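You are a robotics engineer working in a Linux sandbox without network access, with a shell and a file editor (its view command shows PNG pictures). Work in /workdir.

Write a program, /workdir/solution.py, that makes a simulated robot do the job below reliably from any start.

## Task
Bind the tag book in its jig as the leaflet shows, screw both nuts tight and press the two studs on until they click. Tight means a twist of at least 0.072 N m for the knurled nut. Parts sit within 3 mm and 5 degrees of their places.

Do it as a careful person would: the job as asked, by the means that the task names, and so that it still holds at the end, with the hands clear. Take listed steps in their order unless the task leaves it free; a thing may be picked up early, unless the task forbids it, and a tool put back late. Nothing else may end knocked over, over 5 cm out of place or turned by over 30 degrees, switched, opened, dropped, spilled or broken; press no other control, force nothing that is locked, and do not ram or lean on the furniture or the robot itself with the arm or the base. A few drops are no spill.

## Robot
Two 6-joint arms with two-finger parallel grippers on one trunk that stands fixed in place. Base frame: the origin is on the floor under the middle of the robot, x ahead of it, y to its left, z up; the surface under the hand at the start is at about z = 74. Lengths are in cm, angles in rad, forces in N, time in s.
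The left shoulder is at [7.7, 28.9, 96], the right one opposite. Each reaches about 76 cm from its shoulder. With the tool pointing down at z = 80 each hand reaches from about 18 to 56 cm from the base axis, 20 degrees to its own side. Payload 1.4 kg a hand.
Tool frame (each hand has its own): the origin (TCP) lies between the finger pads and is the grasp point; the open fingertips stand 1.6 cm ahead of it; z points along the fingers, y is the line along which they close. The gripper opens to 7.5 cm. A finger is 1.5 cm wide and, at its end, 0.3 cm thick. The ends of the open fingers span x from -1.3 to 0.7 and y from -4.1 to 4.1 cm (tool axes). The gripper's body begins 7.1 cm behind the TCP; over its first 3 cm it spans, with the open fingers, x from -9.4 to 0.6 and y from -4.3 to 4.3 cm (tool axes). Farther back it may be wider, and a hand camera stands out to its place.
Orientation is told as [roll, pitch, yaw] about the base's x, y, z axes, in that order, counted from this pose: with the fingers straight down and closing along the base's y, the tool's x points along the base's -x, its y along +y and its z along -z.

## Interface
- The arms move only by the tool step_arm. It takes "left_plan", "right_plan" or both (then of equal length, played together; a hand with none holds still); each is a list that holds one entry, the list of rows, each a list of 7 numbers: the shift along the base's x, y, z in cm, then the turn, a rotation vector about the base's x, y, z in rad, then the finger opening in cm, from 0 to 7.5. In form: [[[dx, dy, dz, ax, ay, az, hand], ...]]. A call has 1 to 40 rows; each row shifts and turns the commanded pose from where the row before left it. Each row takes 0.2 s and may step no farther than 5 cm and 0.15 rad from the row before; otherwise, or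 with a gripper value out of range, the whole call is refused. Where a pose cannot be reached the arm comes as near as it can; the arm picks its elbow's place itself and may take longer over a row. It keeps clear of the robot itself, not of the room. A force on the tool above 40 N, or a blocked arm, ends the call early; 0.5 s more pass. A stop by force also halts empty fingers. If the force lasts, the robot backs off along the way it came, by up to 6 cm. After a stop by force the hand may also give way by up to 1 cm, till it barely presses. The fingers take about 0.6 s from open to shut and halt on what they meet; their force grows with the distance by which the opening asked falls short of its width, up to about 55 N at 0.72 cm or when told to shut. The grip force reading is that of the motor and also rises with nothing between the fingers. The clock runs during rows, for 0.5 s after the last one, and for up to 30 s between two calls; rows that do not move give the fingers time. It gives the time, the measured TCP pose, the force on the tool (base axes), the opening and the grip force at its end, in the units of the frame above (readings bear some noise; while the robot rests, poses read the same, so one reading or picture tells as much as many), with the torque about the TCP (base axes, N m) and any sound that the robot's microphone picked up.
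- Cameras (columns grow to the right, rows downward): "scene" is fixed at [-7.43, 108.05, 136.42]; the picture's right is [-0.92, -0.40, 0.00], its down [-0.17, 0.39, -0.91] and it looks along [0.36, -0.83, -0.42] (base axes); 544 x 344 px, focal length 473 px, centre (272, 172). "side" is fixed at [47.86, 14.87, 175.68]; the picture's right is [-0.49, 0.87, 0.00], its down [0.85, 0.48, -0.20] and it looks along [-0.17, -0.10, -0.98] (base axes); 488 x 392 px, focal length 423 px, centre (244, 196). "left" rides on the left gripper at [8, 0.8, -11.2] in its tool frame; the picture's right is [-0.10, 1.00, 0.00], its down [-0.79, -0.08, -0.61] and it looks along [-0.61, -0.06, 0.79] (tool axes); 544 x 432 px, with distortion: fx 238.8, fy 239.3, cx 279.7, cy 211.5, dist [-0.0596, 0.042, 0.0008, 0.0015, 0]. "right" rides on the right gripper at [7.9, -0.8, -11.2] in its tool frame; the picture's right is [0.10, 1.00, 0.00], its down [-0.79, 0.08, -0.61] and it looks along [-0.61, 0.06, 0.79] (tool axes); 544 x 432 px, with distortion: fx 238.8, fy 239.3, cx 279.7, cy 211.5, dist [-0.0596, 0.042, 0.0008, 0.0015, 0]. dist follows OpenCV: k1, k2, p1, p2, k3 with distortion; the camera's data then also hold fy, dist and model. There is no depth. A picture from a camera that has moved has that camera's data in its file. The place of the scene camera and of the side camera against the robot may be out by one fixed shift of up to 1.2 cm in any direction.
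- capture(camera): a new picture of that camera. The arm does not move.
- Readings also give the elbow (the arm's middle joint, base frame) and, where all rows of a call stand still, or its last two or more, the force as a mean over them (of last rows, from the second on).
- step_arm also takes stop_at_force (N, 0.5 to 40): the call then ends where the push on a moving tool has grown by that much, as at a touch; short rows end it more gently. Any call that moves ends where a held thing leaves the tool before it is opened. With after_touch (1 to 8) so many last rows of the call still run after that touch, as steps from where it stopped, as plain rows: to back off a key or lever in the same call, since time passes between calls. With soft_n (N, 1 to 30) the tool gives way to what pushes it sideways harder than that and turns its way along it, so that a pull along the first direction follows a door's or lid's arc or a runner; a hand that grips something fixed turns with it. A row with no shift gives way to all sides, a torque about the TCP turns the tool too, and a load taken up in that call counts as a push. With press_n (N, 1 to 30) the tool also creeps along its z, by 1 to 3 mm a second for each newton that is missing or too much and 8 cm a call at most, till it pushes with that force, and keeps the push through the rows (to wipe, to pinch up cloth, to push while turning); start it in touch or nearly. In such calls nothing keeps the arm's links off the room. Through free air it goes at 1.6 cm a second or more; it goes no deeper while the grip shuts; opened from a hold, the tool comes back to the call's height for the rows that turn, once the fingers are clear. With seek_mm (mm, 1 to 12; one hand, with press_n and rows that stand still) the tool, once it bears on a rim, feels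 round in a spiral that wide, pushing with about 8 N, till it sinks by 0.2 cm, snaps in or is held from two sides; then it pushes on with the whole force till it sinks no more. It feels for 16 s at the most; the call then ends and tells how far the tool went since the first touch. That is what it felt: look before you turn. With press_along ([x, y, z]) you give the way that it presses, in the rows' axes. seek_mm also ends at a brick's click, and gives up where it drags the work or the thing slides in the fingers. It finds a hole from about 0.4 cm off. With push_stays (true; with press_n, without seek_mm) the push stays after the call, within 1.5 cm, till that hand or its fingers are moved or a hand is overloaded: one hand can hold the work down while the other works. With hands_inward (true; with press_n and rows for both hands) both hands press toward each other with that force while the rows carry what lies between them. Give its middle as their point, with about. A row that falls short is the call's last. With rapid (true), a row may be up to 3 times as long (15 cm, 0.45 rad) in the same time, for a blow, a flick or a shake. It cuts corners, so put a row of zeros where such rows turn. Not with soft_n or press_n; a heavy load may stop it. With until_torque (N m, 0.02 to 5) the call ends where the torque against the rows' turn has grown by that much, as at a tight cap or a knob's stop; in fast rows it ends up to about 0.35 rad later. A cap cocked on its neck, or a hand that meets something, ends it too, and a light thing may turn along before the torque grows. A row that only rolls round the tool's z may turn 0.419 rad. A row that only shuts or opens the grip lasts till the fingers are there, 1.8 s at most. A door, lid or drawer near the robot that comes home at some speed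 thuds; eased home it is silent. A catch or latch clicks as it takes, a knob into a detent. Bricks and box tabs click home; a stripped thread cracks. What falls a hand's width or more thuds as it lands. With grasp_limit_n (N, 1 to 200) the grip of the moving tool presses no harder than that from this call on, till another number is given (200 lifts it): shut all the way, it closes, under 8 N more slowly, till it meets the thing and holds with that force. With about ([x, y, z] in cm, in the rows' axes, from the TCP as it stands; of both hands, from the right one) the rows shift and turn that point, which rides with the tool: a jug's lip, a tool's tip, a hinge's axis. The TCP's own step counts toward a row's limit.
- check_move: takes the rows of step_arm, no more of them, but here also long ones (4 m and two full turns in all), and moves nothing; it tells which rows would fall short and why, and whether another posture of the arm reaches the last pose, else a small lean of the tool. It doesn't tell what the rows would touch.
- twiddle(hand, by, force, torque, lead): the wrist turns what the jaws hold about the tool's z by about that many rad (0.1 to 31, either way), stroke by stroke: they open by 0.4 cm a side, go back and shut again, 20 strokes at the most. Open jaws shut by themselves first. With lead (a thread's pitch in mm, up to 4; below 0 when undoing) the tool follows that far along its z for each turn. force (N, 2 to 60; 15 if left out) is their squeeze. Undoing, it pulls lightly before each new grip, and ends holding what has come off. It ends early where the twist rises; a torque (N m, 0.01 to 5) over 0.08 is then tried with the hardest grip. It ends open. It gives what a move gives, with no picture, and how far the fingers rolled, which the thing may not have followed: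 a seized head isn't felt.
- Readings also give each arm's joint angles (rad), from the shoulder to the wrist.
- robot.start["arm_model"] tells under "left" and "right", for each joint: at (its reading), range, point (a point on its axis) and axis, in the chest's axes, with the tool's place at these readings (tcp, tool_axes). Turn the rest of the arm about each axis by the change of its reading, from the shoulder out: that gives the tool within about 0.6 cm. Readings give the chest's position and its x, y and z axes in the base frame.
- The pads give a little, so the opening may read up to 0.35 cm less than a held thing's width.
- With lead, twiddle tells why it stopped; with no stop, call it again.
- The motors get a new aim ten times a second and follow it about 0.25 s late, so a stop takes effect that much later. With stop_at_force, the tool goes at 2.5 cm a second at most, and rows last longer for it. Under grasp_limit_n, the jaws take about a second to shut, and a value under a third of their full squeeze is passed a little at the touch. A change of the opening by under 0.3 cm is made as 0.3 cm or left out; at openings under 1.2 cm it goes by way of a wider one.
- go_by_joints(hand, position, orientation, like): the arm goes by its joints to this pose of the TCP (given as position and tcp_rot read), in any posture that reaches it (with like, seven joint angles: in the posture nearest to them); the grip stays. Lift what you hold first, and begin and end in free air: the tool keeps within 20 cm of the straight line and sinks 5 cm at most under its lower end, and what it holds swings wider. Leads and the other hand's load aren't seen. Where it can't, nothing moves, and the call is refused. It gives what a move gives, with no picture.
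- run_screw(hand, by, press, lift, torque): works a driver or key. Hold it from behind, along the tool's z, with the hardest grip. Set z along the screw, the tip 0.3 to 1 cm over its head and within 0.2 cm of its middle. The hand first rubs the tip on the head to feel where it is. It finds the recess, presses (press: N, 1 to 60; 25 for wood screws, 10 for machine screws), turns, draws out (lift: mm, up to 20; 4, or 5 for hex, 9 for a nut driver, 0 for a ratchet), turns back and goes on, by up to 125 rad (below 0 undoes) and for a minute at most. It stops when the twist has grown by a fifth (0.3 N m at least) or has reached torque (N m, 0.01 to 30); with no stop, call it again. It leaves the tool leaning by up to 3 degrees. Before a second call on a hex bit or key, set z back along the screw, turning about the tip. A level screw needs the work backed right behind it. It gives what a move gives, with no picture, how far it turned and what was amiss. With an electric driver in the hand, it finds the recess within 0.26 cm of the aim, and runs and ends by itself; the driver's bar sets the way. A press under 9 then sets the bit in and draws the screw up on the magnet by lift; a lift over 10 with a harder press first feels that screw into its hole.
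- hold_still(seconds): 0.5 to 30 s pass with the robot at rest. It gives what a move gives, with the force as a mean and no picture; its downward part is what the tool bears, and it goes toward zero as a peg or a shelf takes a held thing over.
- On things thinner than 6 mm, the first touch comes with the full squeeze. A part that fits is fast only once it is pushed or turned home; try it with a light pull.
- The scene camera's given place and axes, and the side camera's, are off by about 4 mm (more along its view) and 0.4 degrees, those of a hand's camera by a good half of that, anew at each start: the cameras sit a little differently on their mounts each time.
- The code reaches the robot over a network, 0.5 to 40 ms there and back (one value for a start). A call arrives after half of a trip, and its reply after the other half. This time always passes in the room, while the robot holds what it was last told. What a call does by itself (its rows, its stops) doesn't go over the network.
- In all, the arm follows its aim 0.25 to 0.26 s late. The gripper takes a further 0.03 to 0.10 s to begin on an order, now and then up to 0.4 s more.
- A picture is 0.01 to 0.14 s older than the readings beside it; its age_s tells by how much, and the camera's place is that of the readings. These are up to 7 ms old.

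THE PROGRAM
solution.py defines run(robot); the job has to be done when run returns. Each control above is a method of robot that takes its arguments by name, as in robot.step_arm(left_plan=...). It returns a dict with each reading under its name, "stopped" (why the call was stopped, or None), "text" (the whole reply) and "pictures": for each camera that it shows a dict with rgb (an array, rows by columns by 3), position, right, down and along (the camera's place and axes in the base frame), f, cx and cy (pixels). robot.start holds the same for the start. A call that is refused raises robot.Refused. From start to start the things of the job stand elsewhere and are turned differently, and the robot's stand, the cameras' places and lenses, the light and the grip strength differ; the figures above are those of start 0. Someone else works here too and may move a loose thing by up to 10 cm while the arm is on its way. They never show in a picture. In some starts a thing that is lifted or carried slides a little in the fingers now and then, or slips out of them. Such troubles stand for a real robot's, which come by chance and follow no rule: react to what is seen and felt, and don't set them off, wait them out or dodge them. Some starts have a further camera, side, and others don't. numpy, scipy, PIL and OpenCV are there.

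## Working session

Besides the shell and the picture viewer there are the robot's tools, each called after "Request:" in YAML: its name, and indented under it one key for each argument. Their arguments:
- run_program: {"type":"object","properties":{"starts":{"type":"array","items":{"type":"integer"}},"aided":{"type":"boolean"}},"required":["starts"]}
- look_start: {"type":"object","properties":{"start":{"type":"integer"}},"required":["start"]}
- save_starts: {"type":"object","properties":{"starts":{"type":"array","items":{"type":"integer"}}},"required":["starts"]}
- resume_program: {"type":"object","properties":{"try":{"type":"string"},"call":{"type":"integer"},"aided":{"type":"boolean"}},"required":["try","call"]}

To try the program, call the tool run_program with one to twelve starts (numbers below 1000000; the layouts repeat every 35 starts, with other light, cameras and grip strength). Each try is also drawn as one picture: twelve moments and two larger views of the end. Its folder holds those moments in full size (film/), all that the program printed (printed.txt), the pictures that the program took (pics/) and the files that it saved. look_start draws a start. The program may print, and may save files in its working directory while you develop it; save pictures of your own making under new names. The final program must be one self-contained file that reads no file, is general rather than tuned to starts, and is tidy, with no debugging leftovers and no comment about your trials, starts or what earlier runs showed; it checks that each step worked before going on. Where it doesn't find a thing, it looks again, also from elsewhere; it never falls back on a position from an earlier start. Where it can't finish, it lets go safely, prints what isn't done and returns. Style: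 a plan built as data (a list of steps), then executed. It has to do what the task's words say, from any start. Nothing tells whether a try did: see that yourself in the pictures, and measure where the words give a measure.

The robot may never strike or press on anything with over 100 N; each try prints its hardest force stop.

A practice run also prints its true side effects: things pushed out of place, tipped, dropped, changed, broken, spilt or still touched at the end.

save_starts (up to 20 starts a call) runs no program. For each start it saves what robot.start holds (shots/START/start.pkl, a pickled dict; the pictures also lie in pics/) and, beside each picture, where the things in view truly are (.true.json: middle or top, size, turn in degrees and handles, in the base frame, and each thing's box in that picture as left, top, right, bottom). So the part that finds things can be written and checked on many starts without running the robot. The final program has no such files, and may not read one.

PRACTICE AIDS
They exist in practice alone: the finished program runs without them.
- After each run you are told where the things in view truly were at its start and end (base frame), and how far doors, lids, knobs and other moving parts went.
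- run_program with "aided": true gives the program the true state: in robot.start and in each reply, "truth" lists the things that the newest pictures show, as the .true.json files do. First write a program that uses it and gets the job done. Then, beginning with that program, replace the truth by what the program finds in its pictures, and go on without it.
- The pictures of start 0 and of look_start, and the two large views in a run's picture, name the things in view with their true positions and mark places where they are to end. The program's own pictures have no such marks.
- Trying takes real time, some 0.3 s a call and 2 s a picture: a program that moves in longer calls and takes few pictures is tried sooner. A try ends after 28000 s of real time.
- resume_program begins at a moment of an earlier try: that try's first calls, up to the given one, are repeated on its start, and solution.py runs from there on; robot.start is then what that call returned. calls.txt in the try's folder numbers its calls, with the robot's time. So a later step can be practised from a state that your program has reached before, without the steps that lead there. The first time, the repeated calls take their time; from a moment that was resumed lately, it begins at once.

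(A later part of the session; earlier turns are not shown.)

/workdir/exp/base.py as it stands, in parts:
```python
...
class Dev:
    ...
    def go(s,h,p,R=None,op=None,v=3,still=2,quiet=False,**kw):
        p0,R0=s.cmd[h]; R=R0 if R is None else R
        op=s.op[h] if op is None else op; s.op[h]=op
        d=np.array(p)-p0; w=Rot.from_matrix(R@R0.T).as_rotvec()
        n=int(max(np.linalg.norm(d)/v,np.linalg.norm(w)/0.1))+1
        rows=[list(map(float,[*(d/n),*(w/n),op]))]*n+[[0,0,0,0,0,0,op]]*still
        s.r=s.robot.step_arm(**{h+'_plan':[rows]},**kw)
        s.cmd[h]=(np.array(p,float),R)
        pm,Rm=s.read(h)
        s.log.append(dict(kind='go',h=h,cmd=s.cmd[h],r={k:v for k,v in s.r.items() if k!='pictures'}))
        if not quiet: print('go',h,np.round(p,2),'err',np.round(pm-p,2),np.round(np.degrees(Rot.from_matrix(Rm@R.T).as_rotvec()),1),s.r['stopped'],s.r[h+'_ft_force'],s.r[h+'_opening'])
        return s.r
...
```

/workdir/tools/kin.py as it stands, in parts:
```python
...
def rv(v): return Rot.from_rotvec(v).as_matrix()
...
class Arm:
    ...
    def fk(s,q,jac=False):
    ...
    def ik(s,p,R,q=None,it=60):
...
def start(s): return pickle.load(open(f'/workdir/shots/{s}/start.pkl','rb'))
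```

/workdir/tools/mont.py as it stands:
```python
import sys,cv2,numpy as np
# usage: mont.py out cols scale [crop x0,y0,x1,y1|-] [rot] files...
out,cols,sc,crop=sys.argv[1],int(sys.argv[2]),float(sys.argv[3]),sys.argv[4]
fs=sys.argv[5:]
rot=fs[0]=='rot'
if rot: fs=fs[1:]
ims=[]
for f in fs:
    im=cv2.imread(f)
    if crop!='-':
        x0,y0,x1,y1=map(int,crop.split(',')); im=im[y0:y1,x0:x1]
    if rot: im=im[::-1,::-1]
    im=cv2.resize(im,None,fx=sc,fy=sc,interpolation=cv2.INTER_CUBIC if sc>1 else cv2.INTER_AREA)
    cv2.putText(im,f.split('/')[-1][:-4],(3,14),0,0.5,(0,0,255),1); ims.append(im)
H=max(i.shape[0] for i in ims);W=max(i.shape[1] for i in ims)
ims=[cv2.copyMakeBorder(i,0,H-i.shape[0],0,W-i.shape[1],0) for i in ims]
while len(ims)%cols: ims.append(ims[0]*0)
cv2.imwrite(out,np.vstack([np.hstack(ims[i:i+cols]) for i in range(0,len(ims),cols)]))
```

```bash
cd /workdir; head -104 runs/005_start0/printed.txt | cut -c9-110; P=runs/005_start0/pics; ls $P/*.png | wc -l; python3 tools/mont.py v/a.png 3 1 - $(ls $P/*_left.png | sed -n '2,3p;16,25p')
```

```text
[42  8 95] err [-0.07  0.    0.42] [-0.2 -0.6  0.4] None [-10.2, 5.5, -3.4] 7.49
[47.  11.5 88. ] err [-0.15  0.09 -0.41] [1.1 0.4 0.3] None [5.1, -1.7, 0.4] 5.59
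[47.  11.5 83.5] err [0.21 0.18 1.04] [ 0.5 -1.3  0.3] None [-0.5, 0.2, 1.8] 5.59
[47.15 11.5  83.5 ] err [0.07 0.19 1.01] [ 0.5 -1.3  0.2] None [-2.8, 0.4, 2.7] 5.59
[47.3 11.5 83.5] err [-0.13  0.24  0.79] [ 0.6 -1.   0.3] None [-5.1, 1.2, 1.2] 5.59
[47.45 11.5  83.5 ] err [-0.33  0.24  0.54] [ 0.7 -0.6  0.2] None [-6.6, 3.3, 0.9] 5.59
[47.6 11.5 83.5] err [-0.34  0.19  0.44] [ 0.7 -0.6  0.2] None [-9.0, 2.1, -0.2] 5.59
[47.75 11.5  83.5 ] err [-0.26  0.11  0.51] [ 0.6 -0.9  0.2] None [-8.6, 0.7, -0.9] 5.59
[47.9 11.5 83.5] err [-0.13  0.21  0.57] [ 0.5 -1.2  0.3] None [-9.3, 1.9, 0.4] 5.59
[48.05 11.5  83.5 ] err [-0.1   0.14  0.56] [ 0.5 -1.2  0.3] None [-8.4, 1.6, -0.3] 5.59
[48.2 11.5 83.5] err [-0.16  0.15  0.56] [ 0.5 -1.2  0.3] None [-8.7, 2.0, -0.3] 5.59
[48.05 11.5  83.5 ] err [0.01 0.14 0.56] [ 0.5 -1.2  0.3] None [-5.5, 1.8, 0.5] 5.59
[47.9 11.5 83.5] err [0.16 0.14 0.57] [ 0.5 -1.2  0.3] None [-4.2, 0.4, 0.4] 5.59
[47.75 11.5  83.5 ] err [0.29 0.12 0.57] [ 0.5 -1.2  0.3] None [2.2, -0.3, 2.0] 5.59
[47.6 11.5 83.5] err [0.28 0.14 0.43] [ 0.6 -0.9  0.2] None [3.6, -1.9, 1.1] 5.59
[47.45 11.5  83.5 ] err [0.19 0.22 0.2 ] [ 0.7 -0.6  0.2] None [4.4, -2.2, 1.6] 5.59
[47.3 11.5 83.5] err [0.13 0.24 0.02] [ 0.8 -0.2  0.1] None [5.4, -1.5, 1.0] 5.59
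[47.15 11.5  83.5 ] err [ 0.02  0.31 -0.28] [1.  0.2 0.1] None [5.4, -2.2, -0.3] 5.59
[47.  11.5 83.5] err [ 0.    0.34 -0.46] [ 1.1  0.4 -0. ] None [7.3, -1.8, 0.1] 5.59
[46.85 11.5  83.5 ] err [-0.04  0.39 -0.67] [ 1.1  0.6 -0. ] None [8.1, -2.5, -0.7] 5.59
[46.7 11.5 83.5] err [-0.07  0.38 -0.88] [ 1.2  0.7 -0.1] None [7.2, -1.5, -0.3] 5.59
[46.55 11.5  83.5 ] err [-0.09  0.46 -0.98] [ 1.2  0.8 -0.1] None [8.5, -2.6, -1.7] 5.59
[46.4 11.5 83.5] err [-0.03  0.48 -0.85] [ 1.2  0.7 -0.1] None [9.1, -1.4, -0.9] 5.59
[46.25 11.5  83.5 ] err [-0.03  0.49 -0.96] [ 1.2  0.8 -0.1] None [8.3, -1.4, -2.0] 5.59
[46.1 11.5 83.5] err [-0.01  0.44 -0.9 ] [ 1.2  0.7 -0.2] None [8.8, -2.1, -0.9] 5.59
[45.95 11.5  83.5 ] err [-0.09  0.5  -0.93] [ 1.2  0.8 -0.2] None [9.0, -1.6, -1.3] 5.59
[45.8 11.5 83.5] err [-0.06  0.48 -0.87] [ 1.1  0.7 -0.2] None [9.0, -2.6, -1.3] 5.59
[45.95 11.5  83.5 ] err [-0.2   0.47 -0.87] [ 1.1  0.7 -0.2] None [6.7, -1.0, -1.3] 5.59
[46.1 11.5 83.5] err [-0.34  0.47 -0.87] [ 1.1  0.7 -0.2] None [0.7, 0.9, -1.1] 5.59
[46.25 11.5  83.5 ] err [-0.46  0.51 -0.86] [ 1.1  0.7 -0.2] None [-2.7, 0.5, -2.7] 5.59
[46.4 11.5 83.5] err [-0.32  0.42 -0.62] [ 0.9  0.2 -0.1] None [-3.6, 1.6, -1.9] 5.59
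[46.55 11.5  83.5 ] err [-0.23  0.33 -0.44] [ 0.8 -0.2  0. ] None [-4.7, 0.9, -1.1] 5.59
[46.7 11.5 83.5] err [-0.14  0.31 -0.16] [ 0.7 -0.5  0. ] None [-4.6, 1.0, -1.3] 5.59
[46.85 11.5  83.5 ] err [-0.13  0.28  0.06] [ 0.6 -0.6  0.1] None [-6.5, 1.5, -0.4] 5.59
[47.  11.5 83.5] err [-0.09  0.22  0.26] [ 0.5 -0.8  0.1] None [-6.9, 0.8, 0.1] 5.59
[47.   11.65 83.5 ] err [-0.07  0.1   0.3 ] [ 0.6 -0.8  0.2] None [-7.5, 1.7, -1.1] 5.59
[47.  11.8 83.5] err [-0.1   0.02  0.27] [ 0.6 -0.7  0.2] None [-7.5, 1.0, -0.8] 5.59
[47.   11.95 83.5 ] err [0.03 0.03 0.3 ] [ 0.6 -0.7  0.3] None [-5.0, 1.5, 0.5] 5.59
[47.  12.1 83.5] err [0.1  0.07 0.29] [ 0.6 -0.9  0.4] None [-2.0, 0.2, 0.4] 5.59
[47.   12.25 83.5 ] err [0.16 0.04 0.28] [ 0.6 -0.9  0.3] None [-1.5, -0.4, 0.2] 5.59
[47.  12.4 83.5] err [0.25 0.06 0.3 ] [ 0.6 -1.   0.3] None [-0.6, -1.1, -0.2] 5.59
[47.   12.55 83.5 ] err [ 0.23 -0.03  0.28] [ 0.6 -1.   0.2] None [-1.2, -0.6, 0.2] 5.59
[47.  12.7 83.5] err [ 0.32 -0.05  0.29] [ 0.6 -1.1  0.3] None [-0.3, -1.2, 0.6] 5.59
[47.   12.55 83.5 ] err [0.32 0.13 0.29] [ 0.6 -1.1  0.3] None [-1.6, 0.4, -0.4] 5.59
[47.  12.4 83.5] err [0.29 0.22 0.29] [ 0.6 -1.1  0.2] None [-0.8, 0.5, 1.2] 5.59
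[47.   12.25 83.5 ] err [0.26 0.27 0.3 ] [ 0.5 -1.1  0.1] None [-1.8, -0.3, 0.0] 5.59
[47.  12.1 83.5] err [0.23 0.35 0.28] [ 0.5 -1.   0. ] None [-2.0, 1.5, -0.1] 5.59
[47.   11.95 83.5 ] err [0.22 0.47 0.28] [ 0.5 -1.   0. ] None [-3.0, 1.4, 0.8] 5.59
[47.  11.8 83.5] err [0.18 0.51 0.29] [ 0.5 -1.  -0. ] None [-5.5, 2.9, 0.4] 5.59
[47.   11.65 83.5 ] err [0.09 0.5  0.27] [ 0.5 -0.9 -0.1] None [-5.5, 2.5, -0.4] 5.59
[47.  11.5 83.5] err [0.07 0.61 0.26] [ 0.5 -0.9 -0. ] None [-5.8, 3.0, -0.5] 5.59
[47.   11.35 83.5 ] err [-0.04  0.55  0.27] [ 0.5 -0.7 -0.1] None [-4.7, 2.3, -0.1] 5.59
[47.  11.2 83.5] err [0.08 0.52 0.44] [ 0.4 -1.  -0.1] None [-7.3, 3.1, 0.8] 5.59
[47.   11.05 83.5 ] err [0.   0.5  0.45] [ 0.4 -0.9 -0.1] None [-7.6, 3.0, 0.2] 5.59
[47.  10.9 83.5] err [0.05 0.52 0.51] [ 0.3 -1.  -0. ] None [-7.8, 4.2, 0.0] 5.59
[47.   10.75 83.5 ] err [-0.05  0.47  0.46] [ 0.3 -0.8 -0.1] None [-8.4, 3.0, -0.1] 5.59
[47.  10.6 83.5] err [-0.07  0.47  0.54] [ 0.3 -0.9 -0.1] None [-7.9, 3.3, 0.5] 5.59
[47.   10.45 83.5 ] err [-0.16  0.48  0.47] [ 0.3 -0.7 -0.2] None [-8.2, 3.6, -0.7] 5.59
[47.  10.3 83.5] err [-0.11  0.41  0.51] [ 0.2 -0.8 -0.1] None [-8.6, 3.7, -0.1] 5.59
[47.   10.45 83.5 ] err [-0.11  0.26  0.44] [ 0.3 -0.7 -0.1] None [-8.3, 3.2, -0.4] 5.59
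[47.  10.6 83.5] err [-0.07  0.18  0.46] [ 0.3 -0.7 -0.1] None [-5.4, 2.0, 0.8] 5.59
[47.   10.75 83.5 ] err [-0.04  0.11  0.45] [ 0.3 -0.7  0. ] None [-4.5, 0.3, 0.8] 5.59
[47.  10.9 83.5] err [-0.02  0.01  0.45] [ 0.3 -0.7  0.2] None [-4.1, 0.3, 1.2] 5.59
[47.   11.05 83.5 ] err [ 0.   -0.12  0.46] [ 0.3 -0.7  0.2] None [-3.5, -0.2, -0.1] 5.59
[47.  11.2 83.5] err [ 0.1  -0.07  0.45] [ 0.3 -0.8  0.3] None [-2.1, -0.5, 0.3] 5.59
[47.   11.35 83.5 ] err [ 0.12 -0.17  0.45] [ 0.3 -0.9  0.2] None [1.0, -0.1, 0.4] 5.59
[47.  11.5 83.5] err [ 0.21 -0.16  0.45] [ 0.3 -0.9  0.2] None [2.1, 0.0, 1.1] 5.59
[47.   11.5  83.65] err [ 0.21 -0.15  0.3 ] [ 0.3 -1.   0.3] None [0.2, -0.6, 1.7] 5.59
[47.  11.5 83.8] err [ 0.21 -0.07  0.13] [ 0.3 -0.9  0.2] None [1.1, -1.1, -0.3] 5.59
[47.   11.5  83.95] err [ 0.12 -0.01 -0.03] [ 0.4 -0.7  0.2] None [-0.4, -0.9, 0.0] 5.59
[47.  11.5 84.1] err [ 0.01  0.01 -0.18] [ 0.5 -0.5  0.2] None [0.9, -0.2, -0.5] 5.59
[47.   11.5  84.25] err [-0.16  0.08 -0.34] [0.6 0.  0.3] None [-3.0, -0.4, -0.8] 5.59
[47.  11.5 84.4] err [-0.21  0.1  -0.48] [0.7 0.1 0.3] None [-1.6, 0.5, -0.8] 5.59
[47.   11.5  84.55] err [-0.35  0.15 -0.59] [0.8 0.4 0.2] None [-3.4, 0.3, -2.0] 5.59
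[47.  11.5 84.7] err [-0.4   0.18 -0.72] [0.8 0.5 0.3] None [-3.1, -1.0, -2.6] 5.59
[47.   11.5  84.55] err [-0.4   0.18 -0.57] [0.8 0.5 0.3] None [-4.1, 0.5, -1.2] 5.59
[47.  11.5 84.4] err [-0.39  0.18 -0.42] [0.8 0.5 0.3] None [-3.3, 0.4, -1.1] 5.59
[47.   11.5  84.25] err [-0.38  0.18 -0.27] [0.8 0.5 0.3] None [-3.2, 0.1, -0.3] 5.59
[47.  11.5 84.1] err [-0.39  0.16 -0.12] [0.8 0.5 0.3] None [-0.1, 0.1, 0.2] 5.59
[47.   11.5  83.95] err [-0.33  0.14  0.03] [0.8 0.4 0.2] None [-0.2, 0.3, -0.1] 5.59
[47.  11.5 83.8] err [-0.17  0.09  0.18] [0.6 0.  0.3] None [2.5, -0.9, 1.1] 5.59
[47.   11.5  83.65] err [-0.12  0.07  0.33] [ 0.6 -0.1  0.3] None [2.0, -0.8, 0.9] 5.59
[47.  11.5 83.5] err [0.   0.03 0.48] [ 0.5 -0.4  0.3] None [0.9, -1.4, 1.3] 5.59
[47.   11.5  83.35] err [ 0.12 -0.03  0.63] [ 0.4 -0.7  0.2] None [1.8, -1.7, 1.3] 5.59
[47.  11.5 83.2] err [ 0.21 -0.05  0.78] [ 0.3 -0.8  0.3] None [2.2, -0.8, 2.6] 5.59
[47.   11.5  83.05] err [ 0.21 -0.05  0.88] [ 0.3 -0.9  0.3] None [1.1, -0.7, 2.4] 5.59
[47.  11.5 82.9] err [ 0.27 -0.06  0.97] [ 0.2 -1.1  0.3] None [0.6, -0.2, 3.2] 5.59
[47.   11.5  82.75] err [0.16 0.01 0.96] [ 0.3 -0.9  0.4] None [0.5, -1.1, 2.1] 5.59
[47.  11.5 82.6] err [ 0.21 -0.01  1.07] [ 0.2 -1.1  0.3] None [0.4, -1.3, 2.6] 5.59
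[47.   11.5  82.45] err [ 0.3  -0.04  1.22] [ 0.1 -1.2  0.3] None [0.7, -1.0, 2.9] 5.59
[47.  11.5 82.3] err [ 0.33 -0.09  1.32] [ 0.1 -1.4  0.2] None [-1.0, -0.7, 3.1] 5.59
[47.   11.5  82.45] err [ 0.29 -0.08  1.11] [ 0.1 -1.2  0.3] None [0.5, -0.2, 2.2] 5.59
[47.  11.5 82.6] err [ 0.28 -0.08  0.95] [ 0.1 -1.2  0.3] None [-1.0, -0.3, 2.6] 5.59
[47.   11.5  82.75] err [ 0.28 -0.07  0.8 ] [ 0.1 -1.2  0.3] None [-1.8, -0.6, 2.4] 5.59
[47.  11.5 82.9] err [ 0.28 -0.05  0.65] [ 0.1 -1.2  0.3] None [0.7, -0.9, 0.5] 5.59
[47.   11.5  83.05] err [ 0.27 -0.04  0.5 ] [ 0.1 -1.2  0.3] None [-1.3, -0.2, 0.3] 5.59
[47.  11.5 83.2] err [ 0.18 -0.01  0.34] [ 0.2 -1.   0.3] None [-1.9, -0.3, -1.1] 5.59
[47.   11.5  83.35] err [0.08 0.02 0.21] [ 0.3 -0.7  0.2] None [-3.2, 0.8, -1.5] 5.59
[47.  11.5 83.5] err [-0.04  0.07  0.02] [ 0.4 -0.5  0.2] None [-4.0, 0.3, -0.1] 5.59
.94, 11.6, 83.52] [0.009, -0.429, -1.569]
.95, 11.6, 83.53] [0.009, -0.429, -1.569]
.96, 11.6, 83.53] [0.009, -0.429, -1.569]
.97, 11.6, 83.54] [0.009, -0.429, -1.569]
[47  4 86] err [-0.01  0.49 -0.93] [1.6 0.5 0.3] None [7.1, -1.1, -0.6] 7.49
30
```

View /workdir/v/a.png

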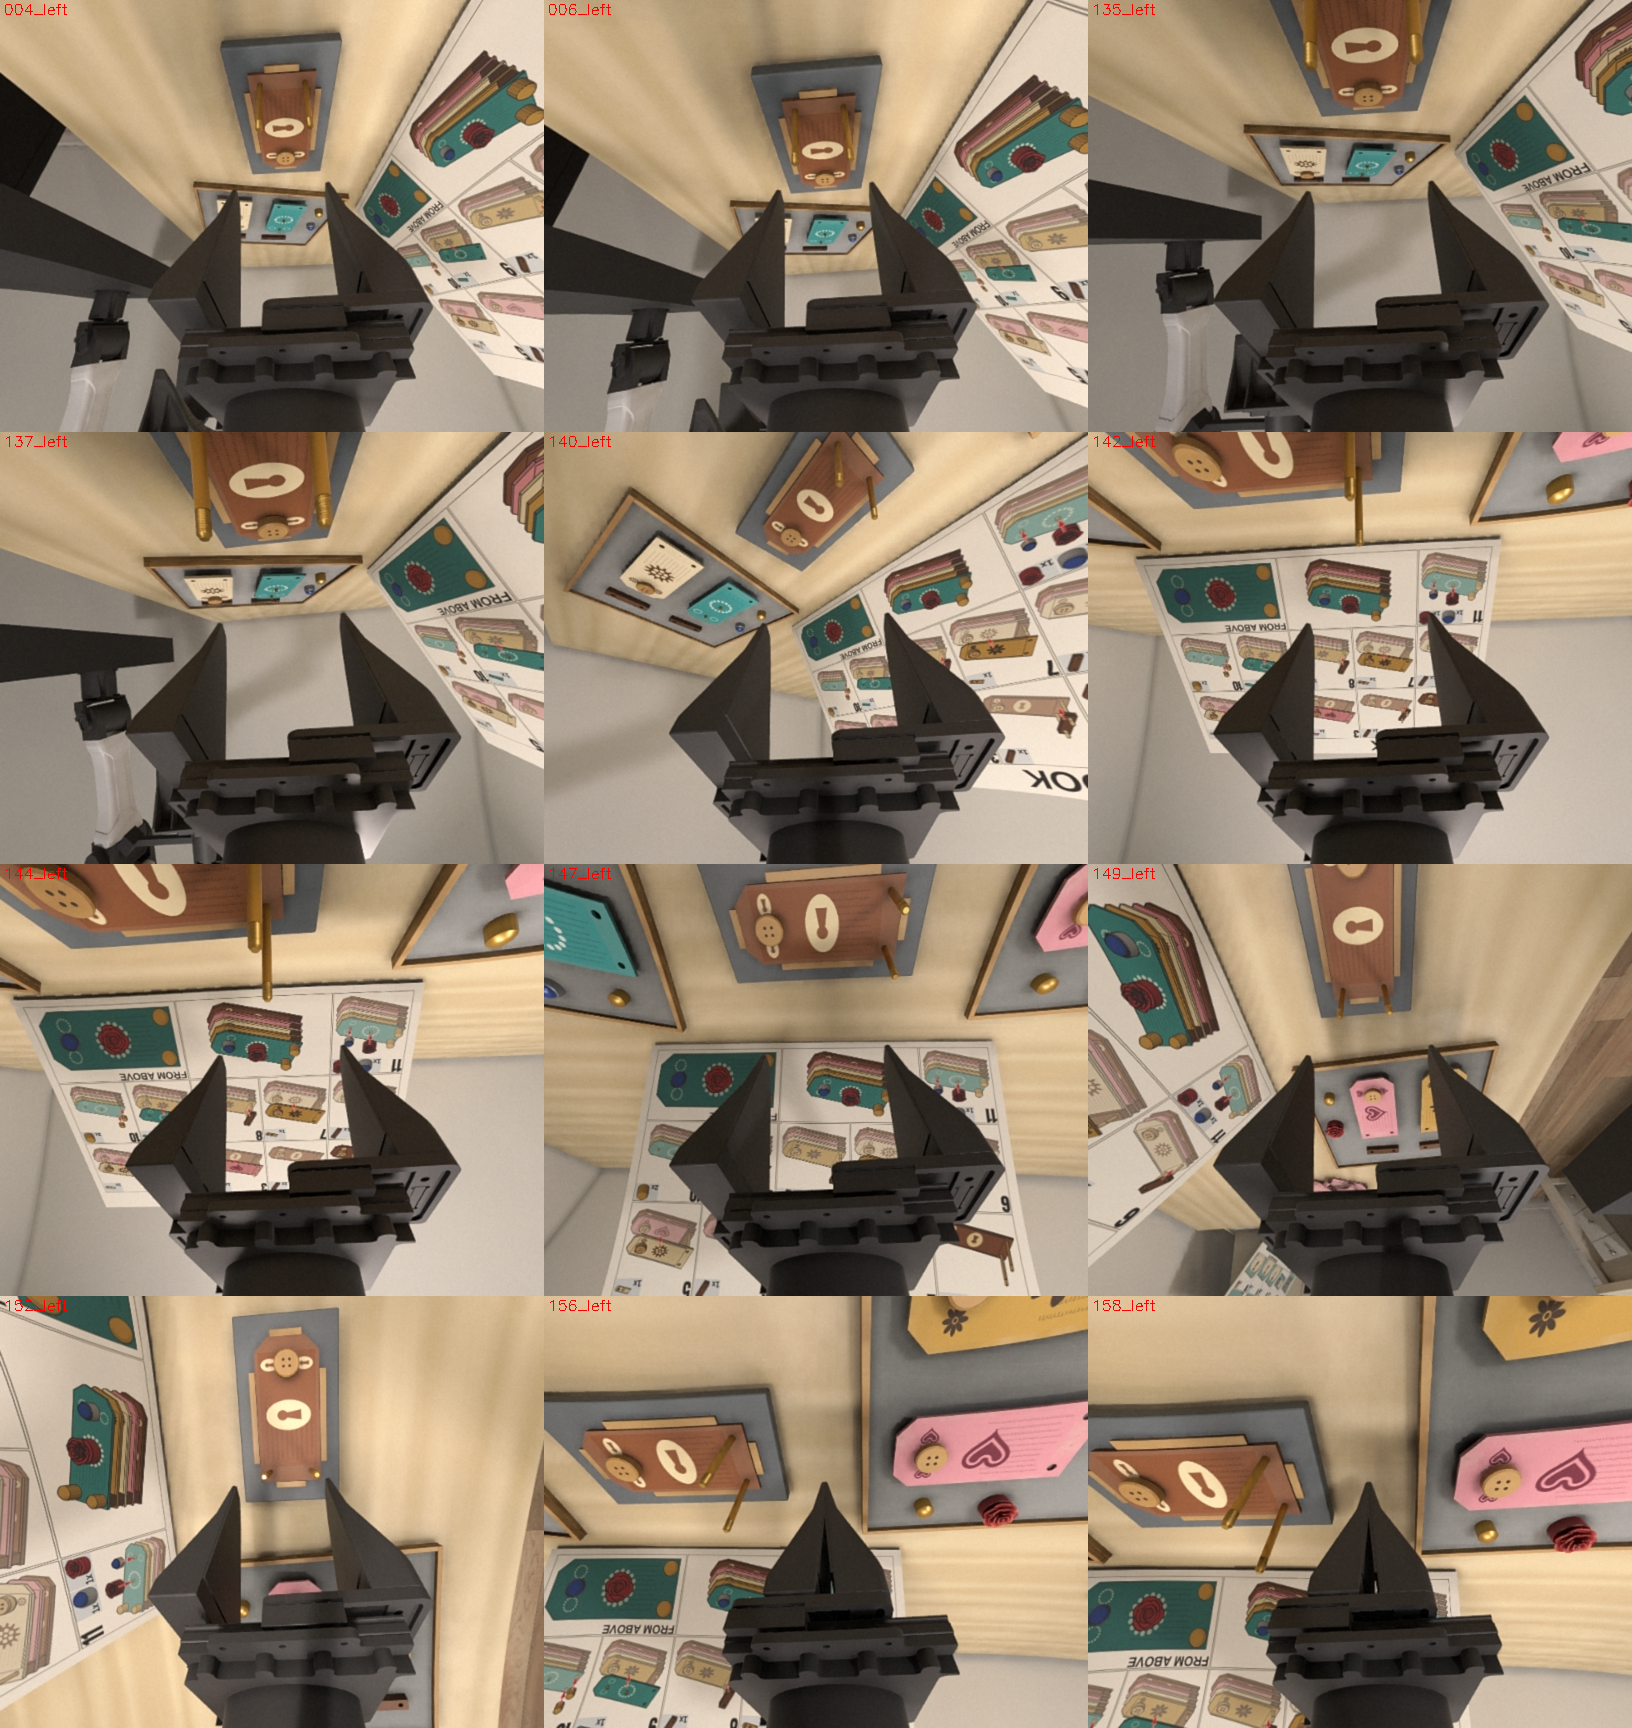

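```bash
cd /workdir/tools; cat > j1.py <<'E'
from kin import *
np.set_printoptions(linewidth=200,suppress=True,precision=1)
d=start(0); A=Arm(d['arm_model']['left'])
L=pickle.load(open('../runs/005_start0/log.pkl','rb'))
prev=None
for i,e in enumerate([e for e in L if e['kind']=='go'][:104]):
    q=np.array(e['r']['left_joint angles'])[J]
    p,R=A.fk(q)
    qc,err=A.ik(*e['cmd'],q)
    if i<70 and (i<36 or i%2==0) or i>98: print(i,'fkerr',np.round(p-e['r']['left_position'],2)*10,'cmd',(qc-A.at)*1000,'cmd-q',(qc-q)*1000, 'tau',np.round(A.fk(q,True)[2].T@np.r_[np.array(e['r']['left_ft_force'])/100,e['r']['left_ft_torque']],2)*10)
E
python3 j1.py
```

```text
0 fkerr [-0.1 -0.  -0. ] cmd [ -97.4  465.3 -659.9  194.6   -0.9  -96.8] cmd-q [-0.8 15.6 -9.   3.3 -1.2 -6.8] tau [ 2.4 14.1 28.9 26.4  1.2 -2.1]
1 fkerr [ 0.  -0.5 -0.1] cmd [ -232.2   291.8   -94.2  -359.9  -395.4 -1756.7] cmd-q [ -6.6  -7.9  -1.4  -0.1 -17.7  -8.7] tau [ -3.2  -5.1 -15.8 -12.    1.5  -1.3]
2 fkerr [-0.1 -0.   0.2] cmd [ -232.2   341.2     8.5  -511.9  -395.4 -1756.7] cmd-q [ -0.6  26.4  -0.7  -7.1 -15.7  -1.7] tau [-0.5 -6.3 -2.2  1.7  0.5  0.9]
3 fkerr [-0.  -0.2 -0.3] cmd [ -233.4   346.6    -0.9  -507.5  -395.6 -1758. ] cmd-q [ -1.8  29.9 -10.1  -0.7 -15.9  -3. ] tau [ 2.9 -7.9  2.3  6.5 -0.8  1.8]
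4 fkerr [-0.5 -0.3 -0.3] cmd [ -234.6   352.1   -10.4  -503.   -395.8 -1759.3] cmd-q [ -3.   30.4 -19.5   1.8 -16.1  -4.3] tau [ 3.5  1.3 14.  12.6 -0.7  3. ]
5 fkerr [-0.  -0.3  0.1] cmd [ -235.8   357.7   -19.9  -498.5  -395.9 -1760.6] cmd-q [ -4.2  29.9 -27.1   6.3 -16.3  -4.6] tau [-2.1  5.2 21.8 17.9  1.9  3.4]
6 fkerr [-0.5  0.3 -0.6] cmd [ -236.9   363.2   -29.6  -493.9  -396.1 -1761.8] cmd-q [ -4.4  28.5 -31.7  10.9 -16.5  -5.9] tau [ 7.2 12.  30.3 22.3 -1.4  4.4]
7 fkerr [ 0.2 -0.   0.3] cmd [ -238.1   368.8   -39.2  -489.3  -396.3 -1763.1] cmd-q [ -5.6  31.1 -30.4  15.5 -16.7  -7.1] tau [12.5 13.5 28.8 20.  -3.   3.8]
8 fkerr [-0.4  0.2 -0.2] cmd [ -239.3   374.4   -49.   -484.7  -396.5 -1764.4] cmd-q [ -2.7  31.7 -31.1  16.1 -16.9  -4.4] tau [ 8.6  9.  28.6 22.1 -2.   4.2]
9 fkerr [ 0.5 -0.1  0.5] cmd [ -240.4   380.1   -58.9  -480.   -396.7 -1765.6] cmd-q [ -3.9  30.3 -27.   17.8 -17.1  -5.6] tau [ 8.3 11.3 27.8 20.5 -1.6  3.9]
10 fkerr [ 0.4  0.5 -0.4] cmd [ -241.6   385.8   -68.8  -475.3  -396.9 -1766.8] cmd-q [ -3.1  30.  -29.9  17.5 -17.2  -4.9] tau [ 7.  11.4 28.6 21.  -1.1  3.9]
11 fkerr [ 0.5  0.5 -0.1] cmd [ -240.4   380.1   -58.9  -480.   -396.7 -1765.6] cmd-q [ -1.9  24.3 -19.   12.8 -17.1  -3.6] tau [ 2.1  4.3 16.8 13.5  0.6  2.4]
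12 fkerr [-0.2 -0.2 -0.5] cmd [ -239.3   374.4   -49.   -484.7  -396.5 -1764.4] cmd-q [ -2.7  18.7 -10.2   8.1 -16.9  -2.4] tau [ 5.4  2.9 11.8  9.6 -1.2  2.2]
13 fkerr [-0.  -0.  -0.5] cmd [ -238.1   368.8   -39.2  -489.3  -396.3 -1763.1] cmd-q [ -1.6  13.1  -0.4   3.5 -16.7  -1.1] tau [ -3.3 -10.5 -11.4  -4.9   1.3  -0.3]
14 fkerr [-0.1  0.3 -0.6] cmd [ -236.9   363.2   -29.6  -493.9  -396.1 -1761.8] cmd-q [ -0.4   7.5   3.3  -0.1 -16.5  -1.9] tau [  1.4  -9.5 -15.7  -9.9   0.   -1.7]
15 fkerr [0.1 0.4 0.4] cmd [ -235.8   357.7   -19.9  -498.4  -395.9 -1760.6] cmd-q [  0.8   3.9   4.9  -4.7 -16.3  -0.6] tau [  0.8 -12.4 -19.5 -11.7  -0.3  -1.6]
16 fkerr [-0.5 -0.1 -0. ] cmd [ -234.6   352.1   -10.4  -503.   -395.8 -1759.3] cmd-q [ -0.   -1.6   5.5  -7.2 -14.1   0.7] tau [ -3.9 -10.5 -20.  -13.    1.7  -2. ]
17 fkerr [-0.  -0.1  0. ] cmd [ -233.4   346.6    -0.9  -507.4  -395.6 -1758. ] cmd-q [  1.2  -7.1   2.9  -4.7 -13.9   2. ] tau [ -0.8  -5.7 -17.9 -13.6   0.5  -2.2]
18 fkerr [-0.6 -0.5 -0.4] cmd [ -232.2   341.2     8.5  -511.9  -395.4 -1756.7] cmd-q [  0.4 -12.6   3.3  -5.1 -13.7   3.3] tau [ -6.4  -9.6 -24.4 -17.6   2.7  -2.7]
19 fkerr [ 0.1 -0.5  0.8] cmd [ -231.    335.7    17.8  -516.3  -395.2 -1755.4] cmd-q [  1.6 -16.    5.7  -6.5 -13.5   4.6] tau [ -4.5  -7.2 -25.4 -19.5   2.3  -3.3]
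20 fkerr [-0.1 -0.1  0.2] cmd [ -229.7   330.3    27.1  -520.7  -395.  -1754.1] cmd-q [  1.8 -21.5   3.9  -3.9 -13.3   5.9] tau [ -6.6  -7.7 -22.8 -16.9   3.   -3.4]
21 fkerr [-0.7 -0.1 -0.4] cmd [ -228.5   324.9    36.3  -525.   -394.8 -1752.8] cmd-q [  3.  -23.8   1.1  -3.2 -13.1   7.2] tau [ -4.4  -4.4 -25.2 -20.9   2.2  -4. ]
22 fkerr [-0.2 -0.1 -0.5] cmd [ -227.3   319.5    45.4  -529.3  -394.6 -1751.5] cmd-q [  4.3 -22.2   3.3  -3.5 -12.9   8.5] tau [-10.4  -8.  -27.8 -21.5   4.1  -4.3]
23 fkerr [-0.   0.3  0.4] cmd [ -226.    314.2    54.5  -533.6  -394.4 -1750.1] cmd-q [  5.5 -23.5   4.3  -4.8 -12.7   9.8] tau [ -8.9  -2.2 -22.4 -19.2   4.3  -3.9]
24 fkerr [-0.2 -0.6  0.2] cmd [ -224.8   308.9    63.5  -537.8  -394.2 -1748.8] cmd-q [  2.7 -23.9   6.4  -5.  -12.5   9.2] tau [ -7.2  -7.8 -27.6 -21.2   3.2  -4.1]
25 fkerr [-0.4 -0.2 -0. ] cmd [ -223.5   303.6    72.5  -542.   -394.  -1747.4] cmd-q [  4.  -22.1   1.3  -4.2 -12.3   8.5] tau [ -9.4  -6.4 -27.  -21.3   4.6  -4.4]
26 fkerr [-0.5 -0.5  0.1] cmd [ -222.3   298.3    81.4  -546.2  -393.7 -1746.1] cmd-q [  3.3 -20.4   1.2  -3.4 -12.1   8.9] tau [ -6.   -6.8 -28.3 -22.2   2.9  -3.9]
27 fkerr [-0.6 -0.4  0.1] cmd [ -223.5   303.6    72.5  -542.   -394.  -1747.4] cmd-q [  2.  -15.1  -7.7   0.8 -12.3   7.5] tau [ -7.7  -2.8 -18.6 -15.2   3.8  -3.2]
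28 fkerr [-0.  -0.7  0.6] cmd [ -224.8   308.9    63.5  -537.8  -394.2 -1748.8] cmd-q [  0.7  -9.9 -14.6   5.  -12.5   6.2] tau [-4.4  4.4  1.9 -0.3  2.8 -0.7]
29 fkerr [-0.2 -0.2  0.5] cmd [ -226.    314.2    54.5  -533.6  -394.4 -1750.1] cmd-q [  1.5  -4.5 -23.7   8.2 -12.7   5.8] tau [ 3.3 14.7 15.8  6.9  0.5  0.7]
30 fkerr [-0.1 -0.4 -0.2] cmd [ -227.3   319.5    45.4  -529.3  -394.6 -1751.5] cmd-q [  0.3  -1.2 -22.7  12.5 -12.9   4.5] tau [ 0.  12.9 17.9  9.7  1.2  1.5]
31 fkerr [-0.3 -0.3 -0.2] cmd [ -228.5   324.9    36.3  -525.   -394.8 -1752.8] cmd-q [ -1.    4.2 -24.9  16.8 -13.1   3.2] tau [ 4.9 10.2 18.1 11.1 -0.8  1.8]
32 fkerr [-0.2 -0.1 -0.1] cmd [ -229.7   330.3    27.1  -520.7  -395.  -1754.1] cmd-q [ -0.2   9.5 -22.1  14.1 -13.3   1.9] tau [ 4.3 11.  18.4 11.1 -0.6  1.8]
33 fkerr [-0.6 -0.3 -0.1] cmd [ -231.    335.7    17.8  -516.3  -395.2 -1755.4] cmd-q [ -1.4  15.  -22.3  11.5 -13.5   0.6] tau [ 5.6  9.5 22.4 15.7 -1.   2.7]
34 fkerr [ 0.1  0.3 -0.3] cmd [ -232.2   341.2     8.5  -511.9  -395.4 -1756.7] cmd-q [ -0.6  19.4 -22.7  13.9 -13.7  -0.7] tau [ 8.9  7.4 21.5 15.9 -2.2  3.1]
35 fkerr [-0.7  0.2 -0.5] cmd [ -235.4   339.5    11.2  -511.6  -395.9 -1760.2] cmd-q [ -3.8  17.8 -18.9  10.2 -14.3  -4.2] tau [ 6.5 13.4 27.3 18.2 -0.9  3.1]
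36 fkerr [-0.3 -0.1 -0.2] cmd [ -238.6   337.9    13.9  -511.3  -396.4 -1763.6] cmd-q [ -6.1  16.1 -16.2  10.4 -14.8  -7.6] tau [ 8.9 12.4 26.2 18.  -1.7  3.7]
38 fkerr [-0.3  0.1  0. ] cmd [ -245.1   334.7    19.2  -510.7  -397.4 -1770.6] cmd-q [ -3.5  14.  -10.9  11.1 -15.8  -8.6] tau [2.2 0.5 5.2 4.4 0.3 1.1]
40 fkerr [-0.2  0.  -0.1] cmd [ -251.5   331.6    24.3  -510.   -398.4 -1777.5] cmd-q [ -3.   10.9  -5.8  11.8 -16.8  -7.6] tau [ 5.1  0.7  0.7  0.1 -1.4  0.5]
42 fkerr [-0.3 -0.4  0.1] cmd [ -258.    328.6    29.3  -509.2  -399.4 -1784.6] cmd-q [ -5.5   7.9  -0.8  11.6 -15.8  -8.6] tau [ 4.8 -3.4 -2.7 -1.2 -0.9  0.3]
44 fkerr [ 0.1 -0.1  0.1] cmd [ -251.5   331.6    24.3  -510.   -398.4 -1777.5] cmd-q [  1.   10.9  -5.8  10.8 -14.8  -0.6] tau [-0.7 -4.6 -0.7  1.3  0.9 -0. ]
46 fkerr [-0.6  0.1 -0.3] cmd [ -245.1   334.7    19.2  -510.7  -397.4 -1770.6] cmd-q [  3.5  13.  -10.9   8.1 -13.8   5.4] tau [-2.7  3.1  7.8  5.6  1.9  0.7]
48 fkerr [-0.7  0.3 -0.4] cmd [ -238.6   337.9    13.9  -511.3  -396.4 -1763.6] cmd-q [  6.9  16.1 -16.2   7.4 -12.8  10.4] tau [-1.9  5.1 18.5 14.1  1.9  1.7]
50 fkerr [-0.3 -0.4  0.4] cmd [ -232.2   341.2     8.5  -511.9  -395.4 -1756.7] cmd-q [  7.4  19.4 -19.7   6.9 -11.7  12.3] tau [-1.1  9.6 22.1 15.4  2.2  1.5]
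52 fkerr [-0.1 -0.6  0.5] cmd [ -225.8   344.5     2.9  -512.4  -394.3 -1749.9] cmd-q [  5.8  22.7 -18.3   6.4 -10.7  10.1] tau [ 1.   5.8 23.5 18.7  0.6  2.7]
54 fkerr [-0.2 -0.4 -0.1] cmd [ -219.4   347.9    -2.9  -512.7  -393.3 -1743. ] cmd-q [  6.1  24.2 -20.    6.1  -9.6   9.9] tau [-2.6 10.2 28.3 21.   1.8  3.2]
56 fkerr [-0.6  0.2 -1. ] cmd [ -213.1   351.4    -8.8  -513.   -392.2 -1736.2] cmd-q [  5.4  25.7 -24.9   5.8  -8.6   9.7] tau [ 1.6  7.5 25.9 19.9  0.5  3. ]
58 fkerr [-0.2 -0.2 -0.1] cmd [ -206.8   355.    -14.8  -513.2  -391.1 -1729.5] cmd-q [  3.7  26.3 -23.9   5.6  -7.5   9.5] tau [ 1.9 11.3 30.3 22.4  0.7  3.2]
60 fkerr [-0.6 -0.  -0.5] cmd [ -213.1   351.4    -8.8  -513.   -392.2 -1736.3] cmd-q [ -0.6  20.7 -17.9   5.8  -8.6   0.7] tau [ 2.   4.  17.1 14.2 -0.   2.6]
62 fkerr [-0.4 -0.1 -0.4] cmd [ -219.4   347.9    -2.9  -512.7  -393.3 -1743. ] cmd-q [ -3.9  17.2 -12.    6.1  -9.6  -4.1] tau [ 6.2 -0.2  9.8  9.4 -2.   2.2]
64 fkerr [-0.6 -0.2 -0.4] cmd [ -225.8   344.5     2.9  -512.4  -394.3 -1749.9] cmd-q [ -5.2  13.7  -6.3   6.4 -10.7  -8.9] tau [ 5.3  0.6  4.8  4.  -1.6  1.4]
66 fkerr [-0.4 -0.3 -0.4] cmd [ -232.2   341.2     8.5  -511.9  -395.4 -1756.7] cmd-q [ -6.6  10.4  -0.7   6.9 -11.7  -8.7] tau [-4.4 -7.2 -9.3 -5.1  1.6 -0.6]
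68 fkerr [ 0.2 -0.4  0.7] cmd [ -232.2   337.1     2.8  -502.1  -395.4 -1756.7] cmd-q [ -4.6   8.4  -6.4  16.6 -11.7  -7.7] tau [ 1.7 -0.8 -4.2 -3.7 -0.1 -0. ]
99 fkerr [ 0.6 -0.3  0.4] cmd [ -192.4   311.3    57.9  -739.9  -698.  -1611.7] cmd-q [  2.1 -17.4   3.7  -8.2 -21.4   8.3] tau [-13.6  -4.4 -19.6 -14.5   6.2  -3.2]
100 fkerr [-0.2 -0.3  0.4] cmd [ -218.8   349.8   162.9  -922.4  -782.8 -1603. ] cmd-q [ -3.3  21.1   2.8  -7.7 -21.2   7. ] tau [ 0.8 -7.1 -8.  -3.3  0.2 -0.4]
101 fkerr [-0.   0.4 -0. ] cmd [-120.4  186.8  -66.  -537.7 -119.4 -865.5] cmd-q [  3.1  -8.  -22.1  16.1   9.2   5.4] tau [-2.8 15.  15.7  6.6  1.4 -0.9]
102 fkerr [0.2 0.4 0.1] cmd [ -110.6    80.6   443.7 -1248.7   345.1  -225.7] cmd-q [  4.  -11.1  10.5 -15.9  10.8  10.3] tau [  0.4  -8.5 -20.9 -11.6  -0.9  -0.1]
103 fkerr [0.4 0.2 0.3] cmd [ -143.3   226.1   353.  -1311.6   323.4  -251.4] cmd-q [ -4.7  19.3 -22.2 -12.8 -11.   -8.4] tau [-2.6  0.6 18.9 13.   2.3 -1.1]
```

```bash
cd /workdir/tools; cat > g0.py <<'E'
from kin import *
import cv2
np.set_printoptions(linewidth=200,suppress=True,precision=2)
def KD(p): return np.array([[p['f'],0,p['cx']],[0,p['fy'],p['cy']],[0,0,1]]),np.array(p['dist'],float)
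def proj(p,R,c,P):
    X=(np.asarray(P,float)-c)@R; x=X[...,0]/X[...,2]; y=X[...,1]/X[...,2]; k1,k2,p1,p2,k3=p['dist']; r=x*x+y*y; g=1+k1*r+k2*r*r
    return np.stack([p['f']*(x*g+2*p1*x*y+p2*(r+2*x*x))+p['cx'],p['fy']*(y*g+p1*(r+2*y*y)+2*p2*x*y)+p['cy']],-1)
def campose(p): return Rot.from_matrix(np.array([p['right'],p['down'],p['along']]).T).as_matrix(),np.array(p['position'],float)
def seg(a,b,n): 
    t=np.linspace(0.08,0.92,n)[:,None]; a=np.array(a,float);b=np.array(b,float); return a+t*(b-a),np.tile((b-a)/np.linalg.norm(b-a),(n,1))
def poly(V,z,step=0.3):
    o=[seg([*V[i],z],[*V[(i+1)%len(V)],z],max(2,int(np.hypot(*np.subtract(V[i],V[(i+1)%len(V)]))/step))) for i in range(len(V))]
    return np.vstack([a for a,b in o]),np.vstack([b for a,b in o])
def meas(img,uv,n,w):
    s=np.arange(-w-1,w+1.01,0.5); t=np.c_[-n[:,1],n[:,0]]
    prof=0
    for k in (-1,0,1):
        m=(uv[:,None]+s[None,:,None]*n[:,None]+k*t[:,None]).astype(np.float32)
        prof=prof+cv2.remap(img,m[...,0],m[...,1],cv2.INTER_CUBIC)/3
    g=np.linalg.norm(prof[:,2:]-prof[:,:-2],axis=2); s=s[1:-1]
    i=np.argmax((g*np.exp(-0.5*(s/w)**2))[:,1:-1],1)+1; a=np.arange(len(i))
    l,c,r=g[a,i-1],g[a,i],g[a,i+1]
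    return s[i]+0.5*np.clip(0.5*(l-r)/np.minimum(l-2*c+r,-1e-6),-1,1),c
def fit(p,R,c,P,T,ws=(8,6,4,3,2,2,1.5,1.5)):
    img=p['rgb'].astype(np.float32)
    for w in ws:
        uv=proj(p,R,c,P); t=proj(p,R,c,P+0.01*T)-uv; t/=np.linalg.norm(t,axis=1)[:,None]; n=np.c_[t[:,1],-t[:,0]]
        ok=(uv[:,0]>5)&(uv[:,0]<538)&(uv[:,1]>5)&(uv[:,1]<426)
        d,g=meas(img,uv,n,w); ok&=g>8
        tg=uv+d[:,None]*n
        f=lambda x:((proj(p,rv(x[:3])@R,c+x[3:],P[ok])-tg[ok])*n[ok]).sum(1)
        r=least_squares(f,np.zeros(6),loss='cauchy',f_scale=w/6)
        R=rv(r.x[:3])@R;c=c+r.x[3:]
    return R,c,np.median(np.abs(r.fun))
def rect(p,R,c,z,x0,x1,y0,y1,s=80):
    X,Y=np.meshgrid(np.arange(x0,x1,1/s),np.arange(y0,y1,1/s),indexing='ij')
    m=proj(p,R,c,np.stack([X,Y,0*X+z],-1)).astype(np.float32)
    im=cv2.remap(p['rgb'][:,:,::-1].copy(),m[...,0],m[...,1],cv2.INTER_CUBIC)
    for x in np.arange(np.ceil(x0),x1):
        for y in np.arange(np.ceil(y0),y1): cv2.drawMarker(im,(int((y-y0)*s),int((x-x0)*s)),(255,0,0) if x and y else (0,255,0),0,7)
    return im
def pnp(p,P,uv):
    K,D=KD(p); ok,r,t=cv2.solvePnP(np.array(P,float),np.array(uv,float),K,D,flags=cv2.SOLVEPNP_IPPE); R=cv2.Rodrigues(r)[0].T; return R,-R@t.ravel()
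if __name__=='__main__':
    L=[e for e in pickle.load(open('../runs/005_start0/log.pkl','rb')) if e['kind']=='pic']
    p=[e for e in L if e['tag']=='A30'][0]['pic']
    V=[(-4.6,-8.2),(4.6,-8.2),(4.6,8.2),(-4.6,8.2)]
    R,c=pnp(p,[(*v,0) for v in V],[(339,13),(233,20),(245,206),(338,203)])
    R,c,e=fit(p,R,c,*poly(V,0),ws=(4,3,2,2,1.5)); print(c+[47,6,75.4],e,campose(p)[1],np.degrees(Rot.from_matrix(R@campose(p)[0].T).as_rotvec()))
    a=rect(p,R,c,0.3,-4.8,4.8,-8.5,8.5)
    p=[e for e in pickle.load(open('../runs/004_start0/log.pkl','rb'))][11]['pictures']['left']
    V=[(-2.8,6.2),(2.8,6.2),(2.8,-4.9),(1.5,-6.2),(-1.5,-6.2),(-2.8,-4.9)]
    R,c=pnp(p,[(*v,0) for v in V],np.array([(756,91),(736,404),(195,448),(120,403),(68,240),(108,161)])/4+[160,50])
    R,c,e=fit(p,R,c,*poly([V[0],V[1],V[2],V[3],V[4],V[5]],0),ws=(4,3,2,2,1.5)); print(c,e)
    b=rect(p,R,c,0,-3.2,3.2,-8.5,8.5)
    cv2.imwrite('../v/a.png',np.vstack([a,b]))
E
python3 g0.py; cd ..; python3 tools/mont.py v/b.png 1 6 170,20,360,130 runs/005_start0/pics/137_left.png
```

```text
[46.89  9.92 98.44] 0.07288493628041509 [46.54  9.47 97.36] [-2.23  0.21  1.96]
[-5.61  2.44 18.05] 0.06821968685904334
```

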